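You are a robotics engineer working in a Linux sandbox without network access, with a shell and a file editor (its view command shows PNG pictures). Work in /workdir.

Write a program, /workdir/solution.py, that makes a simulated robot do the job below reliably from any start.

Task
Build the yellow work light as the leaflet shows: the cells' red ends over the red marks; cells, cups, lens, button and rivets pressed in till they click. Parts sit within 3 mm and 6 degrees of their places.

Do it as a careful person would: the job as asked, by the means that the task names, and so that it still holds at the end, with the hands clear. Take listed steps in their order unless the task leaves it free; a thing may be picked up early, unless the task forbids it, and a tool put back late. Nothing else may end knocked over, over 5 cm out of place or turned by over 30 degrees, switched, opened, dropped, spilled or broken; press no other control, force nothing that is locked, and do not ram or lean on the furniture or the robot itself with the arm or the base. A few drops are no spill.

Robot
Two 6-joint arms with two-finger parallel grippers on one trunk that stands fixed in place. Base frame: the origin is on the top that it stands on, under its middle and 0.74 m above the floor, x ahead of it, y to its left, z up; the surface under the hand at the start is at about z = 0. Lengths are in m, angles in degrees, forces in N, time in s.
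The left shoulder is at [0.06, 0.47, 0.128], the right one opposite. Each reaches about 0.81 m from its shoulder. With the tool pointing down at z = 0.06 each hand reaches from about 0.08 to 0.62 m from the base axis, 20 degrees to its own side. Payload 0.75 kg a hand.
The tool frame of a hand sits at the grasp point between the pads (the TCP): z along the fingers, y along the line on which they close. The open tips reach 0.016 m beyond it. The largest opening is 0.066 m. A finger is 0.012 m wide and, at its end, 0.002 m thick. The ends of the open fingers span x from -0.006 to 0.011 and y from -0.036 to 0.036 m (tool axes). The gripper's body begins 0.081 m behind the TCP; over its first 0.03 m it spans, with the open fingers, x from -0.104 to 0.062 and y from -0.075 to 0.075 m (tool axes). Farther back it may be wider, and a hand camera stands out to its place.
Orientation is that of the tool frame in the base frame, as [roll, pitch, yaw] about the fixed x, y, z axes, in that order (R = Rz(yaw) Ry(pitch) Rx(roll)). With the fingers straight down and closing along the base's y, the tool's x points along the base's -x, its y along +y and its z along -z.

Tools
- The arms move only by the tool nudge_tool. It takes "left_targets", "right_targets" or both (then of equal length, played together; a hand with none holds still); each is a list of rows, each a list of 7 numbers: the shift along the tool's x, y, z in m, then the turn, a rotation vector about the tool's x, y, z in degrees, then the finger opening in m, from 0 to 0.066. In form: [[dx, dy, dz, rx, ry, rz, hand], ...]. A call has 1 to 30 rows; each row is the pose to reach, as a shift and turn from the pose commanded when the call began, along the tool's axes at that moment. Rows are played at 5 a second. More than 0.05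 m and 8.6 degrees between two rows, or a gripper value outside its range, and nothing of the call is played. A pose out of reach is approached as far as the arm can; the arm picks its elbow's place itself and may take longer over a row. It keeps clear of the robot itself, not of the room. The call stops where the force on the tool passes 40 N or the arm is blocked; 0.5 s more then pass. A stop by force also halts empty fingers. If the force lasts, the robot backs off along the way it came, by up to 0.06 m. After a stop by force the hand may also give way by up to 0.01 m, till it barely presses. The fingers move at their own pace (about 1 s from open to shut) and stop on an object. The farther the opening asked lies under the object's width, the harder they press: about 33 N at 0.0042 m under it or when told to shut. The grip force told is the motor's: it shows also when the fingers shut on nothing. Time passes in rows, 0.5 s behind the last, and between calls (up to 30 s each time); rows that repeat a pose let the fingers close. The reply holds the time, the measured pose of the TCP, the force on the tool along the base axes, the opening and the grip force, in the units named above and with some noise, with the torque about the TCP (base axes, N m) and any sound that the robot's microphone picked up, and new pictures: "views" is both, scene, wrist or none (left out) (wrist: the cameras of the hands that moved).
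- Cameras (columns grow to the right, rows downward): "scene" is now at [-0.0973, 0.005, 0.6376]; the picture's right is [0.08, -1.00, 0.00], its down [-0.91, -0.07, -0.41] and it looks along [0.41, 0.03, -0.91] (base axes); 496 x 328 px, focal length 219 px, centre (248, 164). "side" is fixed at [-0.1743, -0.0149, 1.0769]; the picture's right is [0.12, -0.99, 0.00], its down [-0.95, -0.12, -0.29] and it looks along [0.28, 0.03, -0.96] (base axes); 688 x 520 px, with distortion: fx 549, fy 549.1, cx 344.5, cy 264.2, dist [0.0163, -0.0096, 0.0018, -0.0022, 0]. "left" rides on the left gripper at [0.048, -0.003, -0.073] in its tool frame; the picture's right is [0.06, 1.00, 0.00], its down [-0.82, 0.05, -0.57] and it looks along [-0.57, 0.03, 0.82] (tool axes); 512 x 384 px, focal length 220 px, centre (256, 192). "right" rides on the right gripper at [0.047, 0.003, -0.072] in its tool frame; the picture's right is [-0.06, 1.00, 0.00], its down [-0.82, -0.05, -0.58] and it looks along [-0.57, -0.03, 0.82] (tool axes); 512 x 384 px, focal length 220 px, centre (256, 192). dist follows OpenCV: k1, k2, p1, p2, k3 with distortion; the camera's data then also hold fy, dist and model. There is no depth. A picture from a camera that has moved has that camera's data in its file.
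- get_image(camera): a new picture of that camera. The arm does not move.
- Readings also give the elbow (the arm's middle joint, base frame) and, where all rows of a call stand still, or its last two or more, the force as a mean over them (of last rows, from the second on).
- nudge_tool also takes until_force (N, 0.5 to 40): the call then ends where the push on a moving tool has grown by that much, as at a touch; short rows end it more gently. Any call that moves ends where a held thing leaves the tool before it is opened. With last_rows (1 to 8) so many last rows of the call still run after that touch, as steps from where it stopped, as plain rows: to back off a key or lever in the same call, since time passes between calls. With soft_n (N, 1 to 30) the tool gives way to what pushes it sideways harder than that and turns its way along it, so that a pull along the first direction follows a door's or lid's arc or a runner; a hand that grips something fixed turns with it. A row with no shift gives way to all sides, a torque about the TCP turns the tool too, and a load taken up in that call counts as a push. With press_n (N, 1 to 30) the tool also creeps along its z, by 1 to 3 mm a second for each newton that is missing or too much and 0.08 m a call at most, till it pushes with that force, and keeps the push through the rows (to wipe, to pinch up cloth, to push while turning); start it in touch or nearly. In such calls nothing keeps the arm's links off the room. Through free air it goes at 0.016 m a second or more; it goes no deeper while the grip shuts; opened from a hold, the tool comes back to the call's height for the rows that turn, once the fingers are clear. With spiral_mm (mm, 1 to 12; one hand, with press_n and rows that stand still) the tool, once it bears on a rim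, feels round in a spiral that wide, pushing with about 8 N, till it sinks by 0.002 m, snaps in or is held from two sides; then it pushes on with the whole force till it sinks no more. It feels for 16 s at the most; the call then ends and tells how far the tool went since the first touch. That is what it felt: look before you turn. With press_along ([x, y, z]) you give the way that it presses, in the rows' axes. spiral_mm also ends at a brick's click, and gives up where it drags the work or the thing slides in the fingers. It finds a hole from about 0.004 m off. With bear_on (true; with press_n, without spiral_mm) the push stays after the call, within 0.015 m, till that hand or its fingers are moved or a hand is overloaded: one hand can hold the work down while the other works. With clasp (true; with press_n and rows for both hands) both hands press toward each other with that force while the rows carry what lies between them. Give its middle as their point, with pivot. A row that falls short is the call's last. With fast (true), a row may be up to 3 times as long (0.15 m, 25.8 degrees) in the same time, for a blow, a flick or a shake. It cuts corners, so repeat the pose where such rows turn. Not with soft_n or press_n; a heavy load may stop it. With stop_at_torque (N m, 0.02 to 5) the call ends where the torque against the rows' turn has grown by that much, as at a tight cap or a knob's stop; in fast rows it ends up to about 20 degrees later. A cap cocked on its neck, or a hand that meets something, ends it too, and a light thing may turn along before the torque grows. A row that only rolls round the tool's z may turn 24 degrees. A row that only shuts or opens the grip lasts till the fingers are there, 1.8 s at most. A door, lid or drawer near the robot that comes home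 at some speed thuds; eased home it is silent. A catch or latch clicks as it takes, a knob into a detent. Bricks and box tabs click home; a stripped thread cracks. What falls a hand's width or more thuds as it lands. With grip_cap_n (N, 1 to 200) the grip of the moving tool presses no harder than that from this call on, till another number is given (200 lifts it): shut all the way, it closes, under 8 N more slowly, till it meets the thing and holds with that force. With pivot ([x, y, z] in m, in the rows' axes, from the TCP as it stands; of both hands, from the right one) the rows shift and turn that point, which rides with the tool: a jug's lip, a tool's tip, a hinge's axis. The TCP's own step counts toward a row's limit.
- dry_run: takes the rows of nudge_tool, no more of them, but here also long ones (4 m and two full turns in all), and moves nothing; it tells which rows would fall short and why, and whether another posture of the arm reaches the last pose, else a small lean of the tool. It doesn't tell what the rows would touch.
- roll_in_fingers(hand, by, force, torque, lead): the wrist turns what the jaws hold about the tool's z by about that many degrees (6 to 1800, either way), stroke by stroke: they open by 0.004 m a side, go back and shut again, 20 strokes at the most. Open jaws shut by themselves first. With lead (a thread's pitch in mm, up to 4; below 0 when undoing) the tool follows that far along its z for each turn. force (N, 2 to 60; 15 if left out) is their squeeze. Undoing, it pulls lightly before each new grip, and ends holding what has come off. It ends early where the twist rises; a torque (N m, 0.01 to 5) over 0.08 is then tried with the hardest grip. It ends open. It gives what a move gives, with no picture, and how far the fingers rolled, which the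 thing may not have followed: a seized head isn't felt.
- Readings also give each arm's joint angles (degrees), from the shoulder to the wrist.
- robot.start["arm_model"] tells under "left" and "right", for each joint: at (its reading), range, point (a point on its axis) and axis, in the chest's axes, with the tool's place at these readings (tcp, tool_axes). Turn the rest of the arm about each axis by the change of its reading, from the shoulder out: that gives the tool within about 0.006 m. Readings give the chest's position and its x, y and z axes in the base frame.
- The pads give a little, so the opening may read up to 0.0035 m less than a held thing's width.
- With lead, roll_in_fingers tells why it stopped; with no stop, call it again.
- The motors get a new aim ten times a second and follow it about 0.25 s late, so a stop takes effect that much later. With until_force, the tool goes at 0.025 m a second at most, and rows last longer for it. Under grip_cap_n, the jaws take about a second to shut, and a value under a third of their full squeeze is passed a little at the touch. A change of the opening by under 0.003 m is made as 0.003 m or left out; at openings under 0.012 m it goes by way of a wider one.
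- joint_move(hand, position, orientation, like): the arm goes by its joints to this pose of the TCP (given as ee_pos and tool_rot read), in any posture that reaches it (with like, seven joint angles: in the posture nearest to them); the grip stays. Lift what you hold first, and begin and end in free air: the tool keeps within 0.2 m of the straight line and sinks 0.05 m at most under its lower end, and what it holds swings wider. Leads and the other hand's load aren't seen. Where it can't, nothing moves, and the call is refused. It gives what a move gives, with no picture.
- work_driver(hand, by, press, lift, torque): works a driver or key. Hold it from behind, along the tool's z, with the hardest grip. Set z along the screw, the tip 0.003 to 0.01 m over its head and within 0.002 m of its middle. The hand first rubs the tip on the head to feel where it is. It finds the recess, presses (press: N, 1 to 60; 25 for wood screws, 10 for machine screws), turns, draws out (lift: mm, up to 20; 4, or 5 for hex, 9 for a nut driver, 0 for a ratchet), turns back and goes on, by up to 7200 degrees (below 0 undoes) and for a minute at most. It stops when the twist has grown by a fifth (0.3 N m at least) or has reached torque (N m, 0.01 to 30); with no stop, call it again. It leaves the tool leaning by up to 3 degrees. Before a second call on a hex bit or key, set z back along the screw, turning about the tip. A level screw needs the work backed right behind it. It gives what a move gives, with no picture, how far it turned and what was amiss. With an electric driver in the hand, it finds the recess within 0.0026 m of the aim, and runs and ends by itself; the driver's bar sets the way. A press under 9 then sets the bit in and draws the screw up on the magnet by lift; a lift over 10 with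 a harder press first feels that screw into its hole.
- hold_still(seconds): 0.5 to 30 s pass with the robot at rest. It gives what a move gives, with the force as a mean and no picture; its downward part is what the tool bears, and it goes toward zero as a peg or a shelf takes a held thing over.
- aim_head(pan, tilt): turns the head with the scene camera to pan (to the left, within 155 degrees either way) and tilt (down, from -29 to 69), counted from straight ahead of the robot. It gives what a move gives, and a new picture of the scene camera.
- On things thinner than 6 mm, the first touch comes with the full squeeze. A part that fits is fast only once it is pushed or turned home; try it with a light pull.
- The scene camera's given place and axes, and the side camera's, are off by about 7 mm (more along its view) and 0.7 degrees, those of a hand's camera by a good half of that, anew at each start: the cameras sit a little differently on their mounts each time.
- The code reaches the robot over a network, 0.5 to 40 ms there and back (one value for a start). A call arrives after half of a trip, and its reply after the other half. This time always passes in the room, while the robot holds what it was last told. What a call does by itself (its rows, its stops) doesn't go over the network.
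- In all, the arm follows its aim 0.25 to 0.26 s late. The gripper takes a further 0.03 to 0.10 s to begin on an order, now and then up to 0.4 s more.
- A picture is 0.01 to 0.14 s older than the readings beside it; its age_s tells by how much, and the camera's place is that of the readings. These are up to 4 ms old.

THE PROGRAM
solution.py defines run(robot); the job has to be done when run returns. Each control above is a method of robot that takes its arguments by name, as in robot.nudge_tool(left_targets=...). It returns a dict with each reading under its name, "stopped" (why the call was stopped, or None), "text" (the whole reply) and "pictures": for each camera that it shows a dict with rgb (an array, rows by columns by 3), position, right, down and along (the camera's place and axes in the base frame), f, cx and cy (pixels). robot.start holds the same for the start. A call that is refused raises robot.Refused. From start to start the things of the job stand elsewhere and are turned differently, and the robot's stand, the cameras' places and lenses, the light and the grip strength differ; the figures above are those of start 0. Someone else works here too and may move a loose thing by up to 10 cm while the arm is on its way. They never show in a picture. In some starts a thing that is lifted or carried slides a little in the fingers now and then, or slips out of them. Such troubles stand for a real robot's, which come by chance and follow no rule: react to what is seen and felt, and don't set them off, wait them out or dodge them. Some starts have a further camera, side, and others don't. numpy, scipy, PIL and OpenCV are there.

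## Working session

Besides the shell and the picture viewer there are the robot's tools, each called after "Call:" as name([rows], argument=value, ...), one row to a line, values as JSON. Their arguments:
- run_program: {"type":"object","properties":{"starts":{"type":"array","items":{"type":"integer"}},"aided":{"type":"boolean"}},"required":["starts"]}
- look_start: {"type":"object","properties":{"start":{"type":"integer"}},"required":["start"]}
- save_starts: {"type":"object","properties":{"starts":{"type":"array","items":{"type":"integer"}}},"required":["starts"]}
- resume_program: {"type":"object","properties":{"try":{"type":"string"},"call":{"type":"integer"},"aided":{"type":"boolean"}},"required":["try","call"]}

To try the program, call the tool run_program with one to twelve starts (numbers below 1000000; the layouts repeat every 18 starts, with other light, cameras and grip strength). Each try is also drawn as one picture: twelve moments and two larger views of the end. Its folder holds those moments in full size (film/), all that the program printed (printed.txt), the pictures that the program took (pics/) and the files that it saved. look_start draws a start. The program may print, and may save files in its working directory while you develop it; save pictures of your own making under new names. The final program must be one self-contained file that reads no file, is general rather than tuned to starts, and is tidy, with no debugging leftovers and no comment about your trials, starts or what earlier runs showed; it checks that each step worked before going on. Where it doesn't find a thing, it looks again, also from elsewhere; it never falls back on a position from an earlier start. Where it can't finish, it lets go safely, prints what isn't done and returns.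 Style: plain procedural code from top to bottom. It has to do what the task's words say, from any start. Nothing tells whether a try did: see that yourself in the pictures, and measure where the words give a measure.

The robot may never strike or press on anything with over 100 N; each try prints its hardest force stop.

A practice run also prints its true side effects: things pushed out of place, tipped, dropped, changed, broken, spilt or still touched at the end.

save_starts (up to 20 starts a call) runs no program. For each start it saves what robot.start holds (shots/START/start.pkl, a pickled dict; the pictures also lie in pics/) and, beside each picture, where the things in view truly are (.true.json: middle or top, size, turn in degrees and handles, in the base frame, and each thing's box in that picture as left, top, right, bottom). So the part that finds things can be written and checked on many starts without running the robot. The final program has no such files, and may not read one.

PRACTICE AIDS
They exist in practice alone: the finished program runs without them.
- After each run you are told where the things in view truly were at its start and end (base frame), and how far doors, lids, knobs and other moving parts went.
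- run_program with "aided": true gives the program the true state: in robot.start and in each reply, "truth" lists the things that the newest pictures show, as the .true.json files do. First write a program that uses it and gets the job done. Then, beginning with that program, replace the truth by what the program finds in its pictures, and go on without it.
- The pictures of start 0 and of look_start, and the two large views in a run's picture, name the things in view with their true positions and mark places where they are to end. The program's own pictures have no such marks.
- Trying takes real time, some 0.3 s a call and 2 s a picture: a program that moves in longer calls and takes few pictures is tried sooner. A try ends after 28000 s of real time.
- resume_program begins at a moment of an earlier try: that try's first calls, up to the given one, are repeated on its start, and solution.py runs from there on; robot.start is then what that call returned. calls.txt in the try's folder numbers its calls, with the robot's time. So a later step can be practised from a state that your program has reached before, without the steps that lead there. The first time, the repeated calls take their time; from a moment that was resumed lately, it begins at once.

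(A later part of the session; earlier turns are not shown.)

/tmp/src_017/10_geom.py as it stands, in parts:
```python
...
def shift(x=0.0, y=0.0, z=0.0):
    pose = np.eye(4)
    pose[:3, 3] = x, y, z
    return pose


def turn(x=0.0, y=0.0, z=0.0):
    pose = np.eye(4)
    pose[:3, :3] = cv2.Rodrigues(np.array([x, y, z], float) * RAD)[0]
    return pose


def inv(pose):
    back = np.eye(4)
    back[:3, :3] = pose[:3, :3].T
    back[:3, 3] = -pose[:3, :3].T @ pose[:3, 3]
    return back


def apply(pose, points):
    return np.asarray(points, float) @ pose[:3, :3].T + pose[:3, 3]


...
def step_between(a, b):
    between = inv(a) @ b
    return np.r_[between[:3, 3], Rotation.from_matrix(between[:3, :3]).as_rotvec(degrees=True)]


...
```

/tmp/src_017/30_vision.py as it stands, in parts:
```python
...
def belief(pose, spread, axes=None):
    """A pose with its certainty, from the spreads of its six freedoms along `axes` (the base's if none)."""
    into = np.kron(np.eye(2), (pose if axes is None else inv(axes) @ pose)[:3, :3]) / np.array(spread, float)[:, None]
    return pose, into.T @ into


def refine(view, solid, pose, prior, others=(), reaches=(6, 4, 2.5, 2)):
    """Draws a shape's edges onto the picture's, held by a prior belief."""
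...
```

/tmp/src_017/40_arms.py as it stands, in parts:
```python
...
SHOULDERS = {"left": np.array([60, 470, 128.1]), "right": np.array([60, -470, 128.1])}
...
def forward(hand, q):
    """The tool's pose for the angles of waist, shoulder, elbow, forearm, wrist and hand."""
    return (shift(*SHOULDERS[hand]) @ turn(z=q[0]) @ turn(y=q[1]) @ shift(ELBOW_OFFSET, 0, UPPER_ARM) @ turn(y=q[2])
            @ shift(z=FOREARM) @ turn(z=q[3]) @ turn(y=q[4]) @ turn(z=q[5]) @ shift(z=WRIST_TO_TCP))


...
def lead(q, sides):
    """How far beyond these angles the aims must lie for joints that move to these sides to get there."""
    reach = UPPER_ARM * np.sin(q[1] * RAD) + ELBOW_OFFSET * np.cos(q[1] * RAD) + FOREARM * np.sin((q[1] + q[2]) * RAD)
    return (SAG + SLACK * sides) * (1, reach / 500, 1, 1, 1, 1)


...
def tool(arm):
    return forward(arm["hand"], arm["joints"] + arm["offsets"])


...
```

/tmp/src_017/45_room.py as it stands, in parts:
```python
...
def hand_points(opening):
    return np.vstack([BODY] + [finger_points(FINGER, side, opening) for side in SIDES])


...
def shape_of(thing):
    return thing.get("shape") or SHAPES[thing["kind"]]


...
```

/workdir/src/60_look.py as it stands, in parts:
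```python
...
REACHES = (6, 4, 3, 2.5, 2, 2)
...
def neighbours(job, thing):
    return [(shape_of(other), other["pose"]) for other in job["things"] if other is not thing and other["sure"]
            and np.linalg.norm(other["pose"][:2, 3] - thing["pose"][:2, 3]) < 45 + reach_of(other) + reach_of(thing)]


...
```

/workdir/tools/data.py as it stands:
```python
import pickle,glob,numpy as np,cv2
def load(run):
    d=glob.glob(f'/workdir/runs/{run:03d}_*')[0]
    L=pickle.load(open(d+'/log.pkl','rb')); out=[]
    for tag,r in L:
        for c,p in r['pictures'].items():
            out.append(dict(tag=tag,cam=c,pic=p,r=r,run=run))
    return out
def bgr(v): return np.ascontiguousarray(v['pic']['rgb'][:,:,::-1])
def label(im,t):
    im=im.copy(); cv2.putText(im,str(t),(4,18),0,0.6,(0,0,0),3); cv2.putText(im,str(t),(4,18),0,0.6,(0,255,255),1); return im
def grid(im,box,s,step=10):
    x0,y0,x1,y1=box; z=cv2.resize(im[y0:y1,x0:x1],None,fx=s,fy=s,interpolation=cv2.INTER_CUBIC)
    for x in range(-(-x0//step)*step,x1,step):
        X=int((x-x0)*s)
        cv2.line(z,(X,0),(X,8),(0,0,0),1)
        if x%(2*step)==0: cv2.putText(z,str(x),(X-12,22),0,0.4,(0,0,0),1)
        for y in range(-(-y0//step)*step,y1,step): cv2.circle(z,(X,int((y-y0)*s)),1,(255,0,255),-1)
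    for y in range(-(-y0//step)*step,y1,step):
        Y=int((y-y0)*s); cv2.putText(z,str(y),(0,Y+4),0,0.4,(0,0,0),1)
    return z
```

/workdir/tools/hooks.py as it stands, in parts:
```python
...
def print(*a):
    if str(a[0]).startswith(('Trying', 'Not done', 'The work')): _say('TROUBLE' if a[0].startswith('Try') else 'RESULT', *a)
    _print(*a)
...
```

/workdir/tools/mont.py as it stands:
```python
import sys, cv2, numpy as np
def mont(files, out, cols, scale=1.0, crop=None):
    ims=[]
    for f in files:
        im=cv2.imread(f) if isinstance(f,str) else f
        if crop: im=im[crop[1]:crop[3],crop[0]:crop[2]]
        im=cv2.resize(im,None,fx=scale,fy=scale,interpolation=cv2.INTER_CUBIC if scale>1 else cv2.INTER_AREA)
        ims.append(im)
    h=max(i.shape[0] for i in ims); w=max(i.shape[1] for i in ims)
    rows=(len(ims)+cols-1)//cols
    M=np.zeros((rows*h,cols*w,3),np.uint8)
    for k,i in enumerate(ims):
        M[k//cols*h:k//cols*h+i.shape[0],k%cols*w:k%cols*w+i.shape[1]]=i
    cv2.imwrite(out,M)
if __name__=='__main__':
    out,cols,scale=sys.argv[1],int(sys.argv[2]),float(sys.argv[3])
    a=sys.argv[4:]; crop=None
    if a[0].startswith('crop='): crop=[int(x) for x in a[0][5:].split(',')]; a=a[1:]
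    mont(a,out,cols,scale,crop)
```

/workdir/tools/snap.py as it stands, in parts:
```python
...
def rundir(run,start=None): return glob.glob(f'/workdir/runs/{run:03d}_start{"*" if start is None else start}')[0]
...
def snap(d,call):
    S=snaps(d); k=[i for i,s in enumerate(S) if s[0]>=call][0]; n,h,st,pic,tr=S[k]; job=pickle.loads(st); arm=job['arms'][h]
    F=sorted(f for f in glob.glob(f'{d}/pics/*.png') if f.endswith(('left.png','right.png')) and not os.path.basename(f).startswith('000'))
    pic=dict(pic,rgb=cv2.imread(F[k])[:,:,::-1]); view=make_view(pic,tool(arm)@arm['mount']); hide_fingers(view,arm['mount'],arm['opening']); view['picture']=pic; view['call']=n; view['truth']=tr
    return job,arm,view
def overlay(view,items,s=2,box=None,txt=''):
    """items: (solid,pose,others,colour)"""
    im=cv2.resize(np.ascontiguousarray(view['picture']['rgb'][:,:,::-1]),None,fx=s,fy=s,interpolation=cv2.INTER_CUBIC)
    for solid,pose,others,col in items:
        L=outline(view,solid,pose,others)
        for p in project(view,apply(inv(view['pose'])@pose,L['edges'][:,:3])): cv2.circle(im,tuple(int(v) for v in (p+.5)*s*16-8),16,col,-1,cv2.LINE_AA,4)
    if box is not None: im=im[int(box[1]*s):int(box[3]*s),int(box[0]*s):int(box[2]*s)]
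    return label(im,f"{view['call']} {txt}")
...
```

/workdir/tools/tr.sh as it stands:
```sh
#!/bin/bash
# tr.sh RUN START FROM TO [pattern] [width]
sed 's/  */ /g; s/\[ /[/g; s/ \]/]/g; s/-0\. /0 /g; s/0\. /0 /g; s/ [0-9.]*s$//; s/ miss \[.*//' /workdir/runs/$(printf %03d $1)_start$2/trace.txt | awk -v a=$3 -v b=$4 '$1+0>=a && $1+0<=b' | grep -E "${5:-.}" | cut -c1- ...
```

```bash
cd /workdir && tools/tr.sh 18 49 110 240 . 200
```

```text
110 220 sink 0.0,-0.3,26.4/4 0.0,-0.1,20.4/6 0.2,-0.1,15.1/5 -0.4,-0.5,8.4/5 0.2,-0.7,2.6/5 -0.0,-0.5,-0.8/6
111 221 grip 17.1 33.1
113 223 hold True step [0.3 -0.1 -1.1 0 0.7 -0.1] open 17.1
116 230 fit back r10 s0.87 n89 step [0.3 -3.3 -0.2 0 0 -0.1] at [237.2 35.1 -0.2 -15.2]
116 230 sight [-17. -1.] doubt 0.31 foreseen 0.31
119 236 hold True step [-0.1 0 0 0 0 -0.] open 17.1
119 236 track [-0.3 0 -0.1 -0.1 0 -0.]
121 240 align 2 from [-1.2 -0.1 -1.6 0.3 0 -0.1] to [0.4 -0.5 0.9 -0.1 -0.2 -0.1] trim [24 -13 0 -23 -6 22]
125 246 TEXT heard: snap
125 246 sink 0.5,-0.1,15.9/3 -0.0,0.0,9.8/4 -0.1,-0.3,6.7/10 -0.1,-0.1,2.0/8
129 250 track [0.4 0.2 0.2 0.1 0 0.1]
129 250 DONE cell by hand [-0.5 -0.2 -0.2] back [0.239, 0.037, 0.022] -15.0 | cell[-59.9 -0.5 14.] y0 t58
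129 250 STEP 1 cell
132 257 fit cell r28 s0.81 n69 step [-0.4 -0.1 -2.1 2.9 0 -0.] at [359.5 268.5 0.4 27.1]
132 257 fit rivet r28 s0.88 n25 step [-0.1 12.7 15.1 70.9 0 0.] at [418.9 220 -0.1 70.9]
132 257 inspect cell True
132 257 plan cell cost 3.9 left open 29 tool [357.2 267.4 19.4 -180 0 -152.9] -> [248.4 32.3 22.9 -180 0.1 164.9]
135 265 fit cell r9 s0.74 n64 step [0 -0.6 -0.6 -0.1 0 -0.] at [359.2 267.7 0.3 27.2]
135 265 align 0 from [-0.7 1. -0.4 -0.1 0.2 -0.2] to [-0.7 1. -0.4 -0.1 0.2 -0.2] trim [-1 2 -6 10 -1 -8]
139 270 sink -0.4,0.8,19.0/6 0.1,0.8,12.0/4 0.7,0.2,6.9/5 0.1,0.7,0.1/5
140 271 grip 16.9 33.0
142 273 hold True step [-1.6 0 1.9 0 -0.2 -0.3] open 16.9
144 277 fit back r10 s0.86 n143 step [0.4 -0.3 0 0 0.1 -0.] at [237.6 34.9 0 -15.1]
144 277 sight [14. 1.] doubt 0.34 foreseen 0.33
147 283 hold True step [2.2 0 -1.9 0 -0.3 0.1] open 16.9
147 283 track [0.1 0.3 -0.4 0 0 -0.]
148 285 align 1 from [-3.1 -0.3 0.7 0.1 -0.2 -0.3] to [-0.1 0.1 -0.3 0 0 0.] trim [8 -19 9 3 -2 -2]
152 291 sink 0.1,-0.5,16.5/6 -0.2,-0.1,12.3/7 -0.8,-0.3,7.3/10 -0.7,-0.5,7.1/16
157 296 press 0.1,-0.0,-0.1/11 0.1,0.1,-0.2/20 0.0,0.1,-0.3/23 0.1,-0.1,-0.3/29 -0.1,0.2,-0.3/-3
160 300 fit back r10 s0.76 n125 step [0.9 0.3 0.3 0 -0.1 0.] at [238.7 35.2 -0.2 -15.1]
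160 300 sight [15. 0.] doubt 0.36 foreseen 0.35
163 305 hold True step [-1.8 0.1 -2. 0 -1.6 0.2] open 17.0
163 305 track [-0.5 0 -0.2 0 0.1 0.]
164 308 align 1 from [1.5 0.6 0.1 -0.4 -1.5 -0.2] to [-0.2 0.1 -1.2 0.1 0 -0.2] trim [2 -5 -37 2 32 -13]
168 313 sink -0.2,-0.1,14.7/4 0.2,-0.7,9.2/6 0.1,-0.2,8.1/15 0.3,-0.4,8.0/17
173 318 press 0.0,0.0,0.0/12 -0.0,-0.0,0.0/19 -0.0,-0.0,0.0/23 -0.0,-0.0,-0.1/29 -0.0,-0.0,-0.1/-2
177 323 track [0.2 -0.4 0 0 0.1 -0.]
177 323 tamp back [0.24, 0.037, 0.022] -15.0 | cell[13.6 -0.5 19.] y0 t13; cell[-59.9 -0.5 14.] y0 t57
179 327 fit back r10 s0.88 n108 step [0.2 0.1 0.2 0.1 0 0.1] at [238.6 34.9 -0.1 -15.]
181 332 align 1 from [-1.3 -0.3 -0.5 0 -0.1 0.] to [-0.4 0.6 -1.6 0.3 0.1 0.] trim [16 -14 -6 -9 -4 21]
183 334 sink -0.1,-0.4,15.5/8 -0.6,-2.4,15.0/11
188 340 TEXT stopped in row 3 (left hand): the force on the tool passed its limit at 46 N (the readings are from after the stop); the commanded pose is now the measured one
189 341 press -0.0,-0.4,-0.4/18 -0.0,-0.4,-0.4/23 -0.0,-0.4,-0.4/28 -0.0,-0.4,-0.5/30 -2.0,-1.9,-0.1/-0 0.0,-1.7,0.6/-7
191 344 STEP 1 cell
193 346 reset left [2 -39 0 -5 -15 -7]
195 349 fit cell r28 s0.74 n50 step [1.3 0 -1.9 1.5 -1. 0.] at [250.6 31.7 8.6 -16.6]
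195 349 inspect cell True
195 349 plan cell cost 3.7 right open 29 tool [253.6 30.9 27.6 -179.8 1. 163.4] -> [255.5 30.4 22.9 180 0 165.]
200 363 fit cell r9 s0.77 n60 step [-5.2 3. -1.9 0.2 -3.5 0.] at [250 35. 13.8 -16.8]
201 366 align 1 from [0.2 -3.6 -8.4 0.9 3.6 0.2] to [0 0 0.5 -0.1 -0.1 0.1] trim [-2 -14 -8 -3 10 4]
206 372 sink 0.0,0.1,19.6/5 -0.2,0.5,12.8/4 -0.3,0.3,7.1/4 -0.2,0.5,1.3/4 -0.4,-0.2,-1.6/2
207 373 grip 17.0 33.0
209 375 hold True step [-0.7 -0.1 1.8 0 -0.4 0.1] open 17.0
211 378 fit back r10 s0.23 n36 step [4.7 -0.4 0.2 0 0 -0.3] at [243.1 33.3 0.1 -15.4]
211 378 fit back r28 s0.23 n36 step [4.7 -0.4 0.2 0 0 -0.3] at [243.1 33.3 0.1 -15.4]
213 381 fit back r10 s0.25 n32 step [0.2 6.4 0.2 0 0 0.5] at [240.5 41.1 0.1 -14.5]
213 381 fit back r28 s0.25 n32 step [0.2 6.4 0.2 0 0 0.5] at [240.5 41.1 0.1 -14.5]
215 385 fit back r10 s0.13 n35 step [-3.8 -7.3 0 0 0 -0.3] at [233.1 28.9 -0.1 -15.3]
215 385 fit back r28 s0.10 n23 step [-23.5 -3. 0 0 0 -3.8] at [215.1 38.1 -0.1 -18.9]
215 385 TROUBLE Trying again: the light is not where it was
217 391 hold True step [-2.6 -0.1 2.5 0 0.3 -0.2] open 17.0
222 398 sink -0.1,-0.3,4.8/7 0.3,0.8,3.2/9 0.4,1.2,1.4/8 0.4,1.2,1.2/8
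226 404 fit cell r12 s0.76 n64 step [-0.2 0.3 -1.9 -0.5 0 -0.] at [129.2 -40.4 0.2 60.6]
229 414 fit back r28 s0.29 n108 step [-6.4 2.1 0.2 0 0 3.4] at [233. 38.6 0.1 -11.6]
231 417 fit back r50 s0.47 n273 step [-6.2 1.9 0.9 0.3 0.1 3.5] at [233.1 38.4 0.8 -11.5]
233 420 fit back r110 s0.53 n289 step [-6.6 1.6 0.6 -0.1 -0.4 -176.5] at [232.7 38.1 0.5 168.4]
235 426 fit back r28 s0.34 n117 step [-0.1 -0.4 -0.3 -0.2 0 -0.] at [232.8 38.5 0.1 168.4]
235 426 TROUBLE Trying again: the light is not in sight
237 429 fit back r28 s0.33 n115 step [-0.1 -0.4 -0.4 -0.2 0 0.] at [232.8 38.5 0.1 168.4]
239 432 fit back r50 s0.50 n303 step [-0.4 -0.7 -0.2 -0.3 0 0.1] at [233.2 38.7 0.3 168.5]
```

```bash
cd /workdir && cat tools/held.py; tools/tr.sh 18 45 75 112 . 200; cat > /tmp/c.py <<'E'
import sys; A=sys.argv[1:]; sys.argv=['x']
exec(open('/workdir/tools/snap.py').read().split("if __name__")[0])
ims=[]
for a in A:
    run,st,c=map(int,a.split(','))
    job,arm,view=snap(rundir(run,st),c); thing=arm['held']; pose=tool(arm)@arm['hold']; others=neighbours(job,thing)
    print(a,'hold',step_between(turn(y=90)@np.eye(4),arm['hold'])[:3],arm['hold'][:3,3],arm['hold'][:3,2])
    res=[]
    for pitch in (0,-7,7,-14,14):
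      for dx,dz in ((0,0),(0,4),(-4,0),(4,0)):
        p=tool(arm)@shift(dx,0,dz)@shift(*arm['hold'][:3,3])@turn(y=pitch)@shift(*-arm['hold'][:3,3])@arm['hold']
        prior=belief(pose,(2,0.25,1.5,0.5,10,0.5),tool(arm))
        f=refine(view,shape_of(thing),p,prior,others,(8,)+REACHES); h=inv(tool(arm))@f['pose']
        res.append((f['score']*np.sqrt(f['count']),f['score'],f['count'],*h[:3,3],np.degrees(np.arctan(h[2,2]/h[0,2])),pitch,dx,dz,f['pose']))
    res.sort(key=lambda r:-r[0]); seen=[]
    for r in res:
        k=np.array([r[3],r[5],r[6]/2])
        if all(np.linalg.norm(k-s)>1 for s in seen): seen.append(k); print('   ',np.array(r[:-1]))
        if len(seen)>3: break
    ims.append(overlay(view,[(shape_of(thing),res[0][-1],others,(255,0,255))],3,(190,20,320,270),str(st)))
mont(ims,'/workdir/v/a.png',4)
E
python3 /tmp/c.py 18,48,163 18,48,168 18,48,180 18,48,194 18,49,142 18,49,147 18,49,163 18,49,209
```

```text
import sys; A=sys.argv[1:]; sys.argv=['x']
exec(open('/workdir/tools/snap.py').read().split("if __name__")[0])
ims=[]
for a in A:
    run,st,c=map(int,a.split(','))
    job,arm,view=snap(rundir(run,st),c); t=arm['held']
    p=project(view,apply(inv(view['pose'])@t['pose'],(SHAPES[t['kind']]['low']+SHAPES[t['kind']]['high'])/2)); w=int(os.environ.get('W',50)); s=200/w
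    ims.append(overlay(view,[(shape_of(t),t['pose'],neighbours(job,t),(0,0,255))],s,(int(p[0]-w),int(max(p[1]-w,0)),int(p[0]+w),int(max(p[1]-w,0)+2*w)),str(st)))
mont(ims,'/workdir/v/a.png',4)
 75 163 align 1 from [0.8 2.2 -0.6 -0.2 -0.3 0.2] to [-0.7 0.2 -0.5 0.3 0.2 -0.] trim [-3 5 -19 -16 13 11]
 79 169 sink 0.9,-0.2,17.3/5 0.5,0.0,11.4/6 0.6,0.0,5.1/6 0.2,0.2,0.2/4
 80 170 grip 16.8 33.2
 82 172 hold True step [-1.8 0 2. 0 0.7 -0.1] open 16.8
 85 178 fit back r10 s0.82 n133 step [0.1 -0.3 -0.1 0 0.3 -0.1] at [187.4 -87.6 -0.2 -83.7]
 85 178 sight [11. 1.] doubt 0.47 foreseen 0.39
 88 184 hold True step [1.3 0.1 -1.1 0 -0.5 0.2] open 16.8
 88 184 track [-0.2 0.2 0 0 0 0.1]
 89 186 align 1 from [0.1 3.3 -5. 0.2 0 -0.] to [-0.2 -0.2 0.4 -0.2 0 -0.2] trim [-2 -16 -37 -8 19 9]
 91 189 sink -0.4,1.2,13.7/2 0.1,-0.2,13.2/8
 94 193 fit back r10 s0.81 n125 step [1.3 -0.1 0.1 0 0 -0.] at [187.7 -88.7 -0.1 -83.6]
 94 193 sight [11. -1.] doubt 0.47 foreseen 0.39
 97 199 hold True step [0.3 0.1 -0.5 0 -0.3 0.1] open 16.8
 97 199 track [0.1 0 -0.3 0 0 -0.]
101 208 align 4 from [0.3 1.9 -3.8 0.1 0.1 -0.2] to [0 -0.3 0.5 -0.2 0.1 -0.4] trim [-2 -12 -59 -4 41 -6]
107 216 sink -0.2,0.7,15.3/3 -0.0,-0.4,14.1/9 -0.1,0.1,10.9/10 -0.0,0.3,9.0/10 0.1,-0.0,8.1/11 0.1,-0.3,8.0/12
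112 222 press -0.0,0.2,-0.5/9 -0.1,0.2,-0.6/18 -0.1,0.2,-0.6/21 -0.2,0.4,-0.8/27 0.0,0.5,-0.6/-2
18,48,163 hold [-8.17  0.    4.04] [4.04 0.   8.17] [-1.  0. -0.]
    [  2.87   0.49  34.08   8.61   0.12  10.5   -4.58 -14.     4.     0.  ]
    [  1.39   0.31  20.8    2.7    0.02   8.69 -18.46  14.    -4.     0.  ]
    [ 0.92  0.23 15.48  4.38 -0.04  8.91 13.87  7.   -4.    0.  ]
    [  0.76   0.2   13.65   4.06   0.12   8.48   3.84 -14.     0.     4.  ]
18,48,168 hold [-11.15   0.06   8.62] [ 8.62  0.06 11.15] [-1.   -0.    0.04]
    [  3.91   0.61  41.61   8.28   0.05  11.45  -1.23 -14.     0.     0.  ]
    [ 2.9   0.5  33.3  11.79 -0.04 11.89 10.01 -7.    4.    0.  ]
    [ 2.56  0.44 33.68 12.47 -0.07 12.24  4.31 14.    4.    0.  ]
18,48,180 hold [-11.23   0.08   8.33] [ 8.33  0.08 11.23] [-1.   -0.    0.03]
    [  3.64   0.59  38.5    8.26   0.13  11.21   9.42 -14.     4.     0.  ]
    [ 1.37  0.31 20.1  11.35  0.15 11.76 10.11  7.    4.    0.  ]
18,48,194 hold [-11.7   0.1   3.3] [ 3.3  0.1 11.7] [-1.   -0.01  0.03]
    [  5.03   0.72  48.27   5.98  -0.03  13.29   8.22 -14.     4.     0.  ]
    [ 4.57  0.65 49.41  8.47  0.12 10.35  6.9  -7.    4.    0.  ]
    [ 3.89  0.6  41.47  2.68 -0.06 13.53  0.36 -7.    0.    4.  ]
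    [ 3.87  0.6  41.35  3.11 -0.04 14.69  4.04 -7.    0.    0.  ]
18,49,142 hold [-9.81  0.   -2.07] [-2.07  0.    9.81] [-1.  0. -0.]
    [ 6.31  0.82 58.89 -3.69 -0.01 11.77  0.56  7.    0.    0.  ]
18,49,147 hold [-11.71  -0.01  -3.7 ] [-3.7  -0.01 11.71] [-1.    0.   -0.01]
    [ 5.43  0.76 51.12 -0.47 -0.01  9.15  1.45 14.    4.    0.  ]
    [ 4.74  0.68 48.53 -3.72 -0.11 11.6  -0.09  0.   -4.    0.  ]
    [ 4.72  0.68 47.62 -2.78 -0.13 11.    0.82 -7.    0.    4.  ]
    [  4.61   0.68  46.41  -2.02  -0.01  10.15   0.39 -14.     4.     0.  ]
18,49,163 hold [-9.8  -0.02 -1.51] [-1.51 -0.02  9.8 ] [-1.    0.   -0.01]
    [ 4.98  0.68 53.64 -2.88  0.04  8.61 10.44 14.   -4.    0.  ]
    [  4.38   0.66  44.24  -2.01  -0.01   8.31  13.98 -14.     4.     0.  ]
    [ 2.71  0.47 32.77  1.45  0.07  8.84 13.67  0.    4.    0.  ]
    [ 2.41  0.44 30.13  1.29 -0.03  8.61 16.27 -7.    4.    0.  ]
18,49,209 hold [-8.29  0.    3.07] [3.07 0.   8.29] [-1.  0.  0.]
    [ 5.23  0.71 54.71  2.98 -0.2  10.26  5.98  7.    0.    0.  ]
    [ 3.85  0.6  41.28  0.28 -0.28 10.1   0.34 14.   -4.    0.  ]
```

View /workdir/v/a.png

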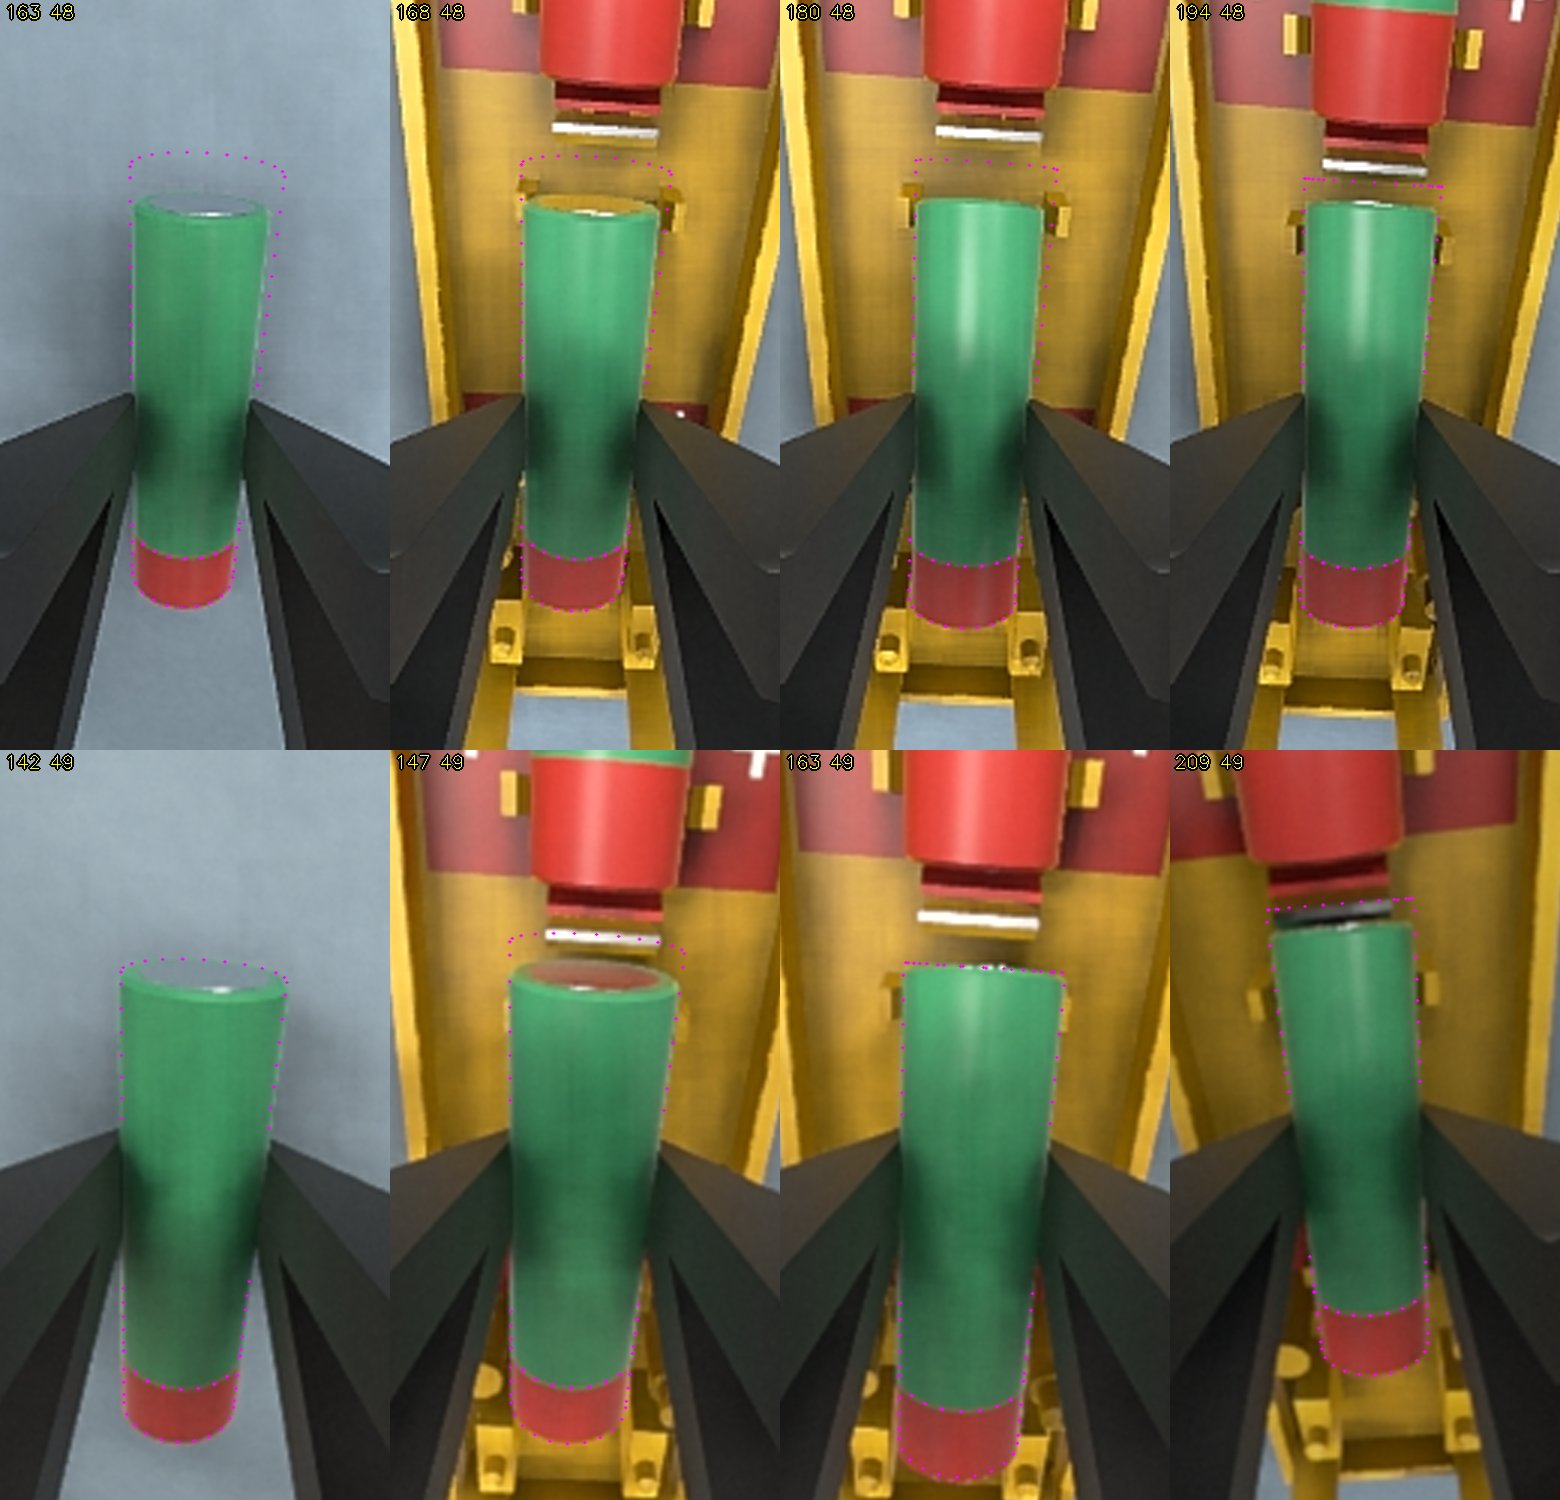

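```bash
cd /workdir && tools/tr.sh 18 53 88 200 . 200; echo; tools/tr.sh 18 51 505 530 . 200;  tools/tr.sh 18 51 650 770 "plan|align|TROUB|STEP|fit|sink" 200
```

```text
 90 176 solve left 5 misfit 1.79 off [1.2 0.2 -0.7 -0.1 0.4 5.1] mount [0.2 -0.1 0.2 0 -0.1 -0.] back [223.8 -18.4 -149.6]
 92 180 solve left 6 misfit 1.95 off [1.2 0.2 -0.7 -0.1 0.4 5.2] mount [0.1 -0.3 0.4 0 -0.1 -0.] back [223.8 -18.2 -149.6]
 94 185 solve left 7 misfit 1.97 off [1.2 0 -0.5 0 0.3 5.] mount [0.1 -0.3 0.5 0 -0.1 0.] back [223.7 -17.8 -149.4]
 94 185 STEP 0 cell
 97 193 fit cell r28 s0.84 n71 step [-0.2 10.2 -8.9 1.5 0 0.] at [75.1 324.9 0.2 40.5]
 97 193 fit stand r28 s0.79 n100 step [8.5 5.5 -0.6 0 -0.2 1.2] at [258.4 263.1 -0.6 91.2]
 97 193 inspect cell True
 97 193 plan cell cost 6.9 left open 29 tool [74.6 324.4 18.7 -180 -20 40.5] -> [275.1 12.6 22.5 -180 -20 -149.4]
100 200 fit cell r9 s0.84 n68 step [0 0.6 0.3 -0.1 0 -0.] at [75. 325.5 0.2 40.6]
106 214 TROUBLE Trying again: the arm does not come onto its pose
108 216 STEP 0 cell
110 218 reset left [7 1 5 -4 -16 4]
112 222 fit cell r28 s0.87 n72 step [0.1 -0.1 -0.5 0.2 0 0.] at [74.7 325.2 0 40.3]
112 222 inspect cell True
112 222 plan cell cost 9.6 left open 29 tool [73.6 321. 20.9 -168. 0 40.3] -> [276.2 16.2 24.8 -168. 0 -149.4]
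115 230 fit cell r9 s0.82 n70 step [-0.2 -0.4 0.2 -0.1 0 -0.] at [75. 325. 0.2 40.4]
121 244 TROUBLE Trying again: the arm does not come onto its pose
123 246 STEP 0 cell
125 248 reset left [1 0 6 -3 -20 4]
127 252 fit cell r28 s0.86 n71 step [0.1 -0.1 0 0 0 0.] at [75.1 324.9 0.1 40.5]
127 252 inspect cell True
127 252 plan cell cost 10.0 left open 29 tool [74.5 324.5 18.7 -180 -20 40.5] -> [275.1 12.6 22.5 -180 -20 -149.4]
130 259 fit cell r9 s0.84 n68 step [0.1 0.6 0.3 -0.1 0 -0.] at [74.9 325.6 0.1 40.6]
136 273 TROUBLE Trying again: the arm does not come onto its pose
138 276 STEP 0 cell
140 277 reset left [-5 2 7 1 -9 3]
142 282 fit cell r28 s0.85 n70 step [0.1 -0.3 -0.3 0.2 0 0.] at [74.9 325.1 -0.1 40.4]
142 282 inspect cell True
142 282 plan cell cost 12.5 left open 29 tool [73.9 320.9 20.8 -168. 0 40.4] -> [276.2 16.2 24.8 -168. 0 -149.4]
145 289 fit cell r9 s0.85 n73 step [-0.3 -0.5 0.1 0 0 -0.] at [75.3 324.9 0.2 40.4]
151 303 TROUBLE Trying again: the arm does not come onto its pose
153 306 STEP 0 cell
155 307 reset left [0 -2 7 5 -14 0]
157 312 fit cell r28 s0.84 n69 step [0.1 0.3 -0.3 0 0 -0.] at [74.9 324.9 0.2 40.4]
157 312 inspect cell True
157 312 plan cell cost 13.0 left open 29 tool [74.3 324.4 18.7 180 -20 40.4] -> [275.1 12.6 22.5 -180 -20 -149.4]
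160 319 fit cell r9 s0.85 n69 step [0 0.5 0.5 -0.2 0 0.] at [74.9 325.6 0.2 40.6]
166 333 TROUBLE Trying again: the arm does not come onto its pose
168 335 STEP 0 cell
170 337 reset left [-5 4 0 4 -18 4]
172 341 fit cell r28 s0.84 n70 step [0 -0.5 -0.2 0.1 0 -0.] at [75.1 325.1 0.1 40.5]
172 341 inspect cell True
172 341 plan cell cost 13.2 left open 29 tool [76.3 322.3 22.9 167.3 19.6 -143.8] -> [273.8 15.2 26.7 167.3 19.5 26.3]
175 349 fit cell r9 s0.85 n77 step [0.8 0.4 1.1 -0.5 0.2 0.] at [75.6 326.1 -0.7 41.]
176 352 align 1 from [-0.1 -2.8 10.7 -0.3 -0.1 -0.8] to [-0.3 -0.7 2.8 0 -0.1 0.1] trim [6 141 101 2 -150 -36]
182 360 sink -0.3,2.4,19.1/4 -0.1,1.8,14.3/6 -0.4,2.4,8.9/6 -0.5,2.9,4.5/5 -0.8,2.5,1.1/5 -0.9,2.8,1.0/5
183 361 grip 17.2 32.8
184 363 TEXT stopped in row 3 (left hand): the held thing left the tool; the commanded pose is now the measured one
184 363 TROUBLE Trying again: stopped in row 3 (left hand): the held thing left the tool; the commanded pose is now the measured one
187 366 STEP 0 cell
189 368 reset left [-9 -2 8 4 -12 -10]
191 373 fit cell r28 s0.84 n70 step [-0.3 9.7 -3. 0.2 0 0.] at [65.4 330.8 0.3 41.6]
191 373 inspect cell True
191 373 plan cell cost 18.1 left open 29 tool [60.4 326.3 18.8 -180 -20 41.6] -> [280.3 15.7 22.5 -180 -20 -149.4]
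191 373 plan cell cost 6.7 left open 29 tool [50.4 317.5 17.9 -180 -30 41.6] -> [390 400 17.6 180 -30 180.]
194 383 fit cell r9 s0.85 n72 step [0 0.7 1. -0.3 0 -0.] at [65.7 332. 0.3 42.]
195 385 align 1 from [-1. -2.6 0.6 -0.2 0.2 -0.4] to [0.1 -0.5 0.1 -0.1 0.1 0.2] trim [-16 7 21 8 4 -12]
199 390 sink 0.0,0.2,16.2/5 0.2,0.3,9.8/4 0.3,0.1,4.8/5 0.1,-0.7,-0.8/6
200 391 grip 17.0 33.2

505 914 sink 0.0,-0.0,14.4/5 0.2,0.3,12.8/12 0.7,1.7,13.1/16
509 918 TEXT heard: snap
510 919 press -0.6,-1.1,-0.5/17 -0.5,-1.0,-0.6/21 -0.6,-0.9,-0.9/26 -0.7,-1.4,-1.9/31 -0.2,-0.9,-0.5/2
512 922 DONE rivet by hand [-1.4 -0.8 3.3] back [0.237, 0.028, 0.022] 151.0 | cup[-67.1 -0.6 36.] y-123 t0; cup[-33.1 -0.1 36.] y-78 t0; lens[-16.1 0.2 52.] y-180 t1; button[73.8 0.9 49.] y-7 t0; rive
512 922 STEP 12 rivet
515 930 fit rivet r28 s0.91 n33 step [-0.1 13.9 14.5 80.7 0 0.] at [182.3 408.6 -0.1 80.7]
515 930 fit rivet r28 s0.91 n34 step [-0.2 -1.9 36.8 -171.8 0 -0.] at [175.3 357.5 -0.2 -171.8]
515 930 inspect rivet True
515 930 plan rivet cost inf
515 930 plan rivet cost inf
515 930 plan rivet cost inf
515 930 plan rivet cost inf
515 930 plan rivet cost inf
515 930 plan rivet cost inf
515 930 plan rivet cost inf
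515 930 plan rivet cost inf
515 930 plan rivet cost 7.1 left open 23.2 tool [185.6 411.6 19.1 168. 0 -99.3] -> [314.2 161.6 19.2 168. 0 -120.]
519 962 fit rivet r9 s0.85 n36 step [-0.2 0.2 0.2 0.4 0 0.] at [182.2 408.4 -0.3 81.1]
525 974 TROUBLE Trying again: the arm does not come onto its pose
527 976 STEP 12 rivet
529 978 reset left [6 -3 3 -8 -12 -2]
650 1211 sink 0.1,0.2,16.4/5 0.1,-0.2,12.6/10 0.6,-1.1,11.9/20
654 1216 STEP 14 rivet
656 1221 fit rivet r28 s0.91 n34 step [0.2 0.1 -0.4 0.1 0 -0.] at [182.1 408.8 -0.1 81.2]
656 1221 plan rivet cost 18.4 left open 23.2 tool [183.6 400.6 18.6 -167.3 -19.5 76.9] -> [128.9 60.7 62.1 176.6 69.6 121.]
656 1221 plan rivet cost 7.2 left open 23.2 tool [184.4 404.9 19.1 -168. 0 81.2] -> [353.5 362.8 19.2 -168. 0 180.]
659 1229 fit rivet r9 s0.76 n26 step [0.1 0 -0.6 -0.4 0 0.] at [182.2 409.4 0 80.8]
665 1243 TROUBLE Trying again: the arm does not come onto its pose
667 1246 STEP 14 rivet
671 1252 fit rivet r28 s0.91 n34 step [0 0 0.6 0.3 0 0.] at [182.2 408.8 -0.1 81.1]
671 1252 plan rivet cost 19.9 left open 23.2 tool [183.6 400.6 18.7 -167.3 -19.6 76.8] -> [128.9 60.7 62.1 176.6 69.6 121.]
671 1252 plan rivet cost 7.4 left open 23.2 tool [185.4 411.8 19.1 168. 0 -98.9] -> [349.3 355.6 19.2 168. 0 120.]
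675 1264 fit rivet r9 s0.88 n37 step [-0.3 0.1 0.5 0.5 0 -0.] at [182.1 408.3 -0.4 81.6]
681 1276 TROUBLE Trying again: the arm does not come onto its pose
683 1279 STEP 14 rivet
687 1285 fit rivet r28 s0.92 n38 step [0.3 0.1 -0.5 -0.2 0 0.] at [182. 408.8 0 81.5]
687 1285 plan rivet cost 19.9 left open 23.2 tool [183.5 400.7 18.7 -167.3 -19.5 77.1] -> [128.9 60.7 62.1 176.6 69.6 121.]
687 1285 plan rivet cost 8.9 left open 23.2 tool [184.3 405. 19.1 -168. 0 81.5] -> [351.6 364.2 19.2 -168. 0 -150.]
691 1296 fit rivet r9 s0.80 n34 step [0 -0.4 -1. -0.5 0 -0.] at [182.4 409.8 0 81.]
697 1309 TROUBLE Trying again: the arm does not come onto its pose
699 1312 STEP 14 rivet
703 1318 fit rivet r28 s0.93 n34 step [-0.1 0.2 0.7 0.5 0 -0.] at [182.2 409.1 -0.1 81.5]
703 1318 plan rivet cost 21.4 left open 23.2 tool [183.7 400.9 18.6 -167.3 -19.5 77.2] -> [128.9 60.7 62.1 176.6 69.6 121.]
703 1318 plan rivet cost 9.0 left open 23.2 tool [185.5 412.1 19.1 168. 0 -98.5] -> [353.5 357.2 19.2 168. 0 -180.]
707 1330 fit rivet r9 s0.87 n37 step [-0.2 -0.2 0.4 -0.4 0 0.] at [182.2 408.6 -0.3 81.1]
713 1342 TROUBLE Trying again: the arm does not come onto its pose
715 1344 STEP 14 rivet
719 1350 fit rivet r28 s0.92 n38 step [0.3 0.4 -0.1 0.4 0 -0.] at [182. 408.8 0 81.5]
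719 1350 plan rivet cost 21.4 left open 23.2 tool [183.5 400.6 18.7 -167.3 -19.5 77.2] -> [128.9 60.7 62.1 176.6 69.6 121.]
719 1350 plan rivet cost 10.2 left open 23.2 tool [185.3 409.6 21. -167.3 19.6 85.8] -> [352.1 362.7 21.1 -167.3 19.5 124.3]
723 1361 fit rivet r9 s0.67 n30 step [0.1 -0.5 -0.6 -0.7 0 -0.] at [182.4 409.4 0 80.8]
729 1374 TROUBLE Trying again: the arm does not come onto its pose
731 1377 STEP 14 rivet
735 1383 fit rivet r28 s0.92 n35 step [-0.1 0.3 0.4 0.4 0 -0.] at [182.1 409. -0.1 81.2]
735 1383 plan rivet cost 21.4 left open 23.2 tool [183.6 400.8 18.7 -167.3 -19.5 76.9] -> [128.9 60.7 62.1 176.6 69.6 121.]
735 1383 plan rivet cost 10.2 left open 23.2 tool [185.1 407.2 21. 167.3 19.5 -103.1] -> [348.7 356.8 21.1 167.3 19.5 175.7]
739 1395 fit rivet r9 s0.83 n37 step [-0.1 -0.1 1.2 0 0 0.] at [182. 407.8 -0.2 81.2]
739 1395 align 0 from [0.9 0.4 0.7 -0.2 0 0.2] to [0.9 0.4 0.7 -0.2 0 0.2] trim [-17 4 14 13 -1 -15]
742 1399 sink 0.3,0.3,11.2/5 0.3,-0.1,5.4/6 0.1,0.3,0.5/4
751 1414 sink -0.0,-0.3,6.3/5 0.8,0.0,1.6/11 1.1,0.0,1.6/12
755 1419 fit rivet r12 s0.84 n36 step [0 1.3 0.6 -0.2 0 0.] at [350.4 361.4 0 -0.3]
755 1419 STEP 14 rivet
757 1422 fit rivet r28 s0.80 n28 step [0 0.4 -1.2 0.1 0 -0.] at [351.7 361.8 0 -0.2]
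757 1422 plan rivet cost 13.5 left open 23.2 tool [345.9 361.8 19.1 180 45. 179.8] -> [126.8 59. 60 -178.3 -44.9 -45.]
760 1429 fit rivet r9 s0.67 n28 step [-0.3 0.4 1.9 2.1 0 0.] at [349.8 361.5 -0.2 1.8]
763 1436 align 3 from [1.6 0.5 0.4 -0.3 0.2 -1.9] to [0.3 -0.8 0.7 -0.1 -0.1 -0.3] trim [-18 5 -2 -71 36 66]
766 1440 sink -0.1,1.0,11.0/3 0.4,1.0,4.9/4 0.2,0.7,-0.3/5
```

```bash
cd /workdir && sed -n 100,106p runs/018_start53/calls.txt | cut -c1-300; cat > /tmp/c2.py <<'E'
import sys; A=sys.argv[1:]; sys.argv=['x']
exec(open('/workdir/tools/snap.py').read().split("if __name__")[0])
for a in A:
    run,st,c=map(int,a.split(','))
    job,arm,view=snap(rundir(run,st),c)
    T=tool(arm); F=forward(arm['hand'],arm['joints'])
    pts=apply(F,hand_points(arm['opening'])); sh=SHOULDERS[arm['hand']]
    print(a,view['call'],'q',arm['joints'],'aim-q',arm['aim']-arm['joints']-lead(arm['joints'],0),'bias',arm['bias'],'tcp',T[:3,3],'r',np.hypot(*(T[:2,3]-sh[:2])).round(),'body r',np.hypot(*(pts[:,:2]-sh[:2]).T).min().round(), 'F',arm['force'])
E
python3 /tmp/c2.py 18,53,100 18,53,115 18,53,175 18,53,194 18,51,519 18,51,659 18,51,723 18,51,739 18,48,120
```

```text
100 200.0 s nudge_tool
101 202.4 s nudge_tool
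102 204.7 s nudge_tool
103 207.0 s nudge_tool
104 209.3 s nudge_tool
105 211.7 s nudge_tool
106 214.0 s nudge_tool
18,53,100 100 q [-102.13  -23.35  144.76   12.71   73.71   28.16] aim-q [ -0.1    7.42   5.05   1.16 -10.28  -2.8 ] bias [-0.15  1.5   1.5   0.72 -1.5  -1.5 ] tcp [ 74.11 320.74  83.8 ] r 150.0 body r 72.0 F [-1.69 -1.58  5.46]
18,53,115 115 q [-78.57 -24.74 146.72  -5.72  68.49  59.8 ] aim-q [ 0.09  5.27  3.66 -0.68 -7.91  1.22] bias [-0.01  1.5   1.5  -0.41 -1.5   0.78] tcp [ 74.35 320.51  72.85] r 150.0 body r 67.0 F [ 0.73 -1.03  5.43]
18,53,175 175 q [ -93.84  -12.1   143.42    7.2    70.82 -139.29] aim-q [ 0.1   2.11  1.36 -0.14 -2.42 -0.78] bias [-0.03  1.18  0.73 -0.   -1.5  -0.44] tcp [ 76.72 320.62  53.47] r 150.0 body r 67.0 F [-0.42 -2.72  5.  ]
18,53,194 194 q [-112.24   -5.63  142.84   14.09   70.42   14.5 ] aim-q [ 0.11  0.46  0.62  0.17 -0.2  -0.29] bias [-0.03  0.06  0.17  0.04  0.01 -0.11] tcp [ 49.86 316.    40.57] r 154.0 body r 104.0 F [-0.58 -0.76  4.18]
18,51,519 519 q [ -21.28  -21.53  150.37   -0.55   60.95 -100.79] aim-q [ 0.09  1.86  0.91 -0.54 -1.54  0.14] bias [-0.05  1.05  0.4  -0.29 -0.99 -0.03] tcp [187.19 412.34  43.8 ] r 140.0 body r 82.0 F [ 0.89 -0.84  5.08]
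18,51,659 659 q [-22.91 -27.57 144.86  -1.26  72.82  76.86] aim-q [ -0.29   8.18   6.19  -0.43 -13.56   0.38] bias [-0.31  1.5   1.5  -0.2  -1.5   0.14] tcp [185.04 405.66  87.15] r 141.0 body r 81.0 F [0.52 0.04 4.72]
18,51,723 723 q [  0.17 -25.77 149.31 -16.66  70.44 104.79] aim-q [ 0.43  7.34  3.95 -1.92 -9.49  4.01] bias [ 0.2   1.5   1.5  -1.25 -1.5   1.5 ] tcp [185.18 410.04  72.63] r 139.0 body r 76.0 F [0.35 0.1  4.77]
18,51,739 739 q [ -41.51  -12.46  147.07   13.22   65.16 -127.66] aim-q [ 0.    0.42  0.57  0.27 -0.21 -0.23] bias [-0.17  0.04  0.14  0.13 -0.01 -0.15] tcp [185.87 406.47  38.28] r 141.0 body r 87.0 F [ 0.22 -1.19  4.72]
18,48,120 120 q [ 23.35 -20.74 149.06  -0.05  50.48  43.68] aim-q [ 0.07  0.35  0.48 -0.15 -0.21 -0.03] bias [-0.06 -0.01  0.1  -0.   -0.05 -0.22] tcp [230.39 543.69  44.01] r 186.0 body r 91.0 F [2.4  0.2  3.57]
```

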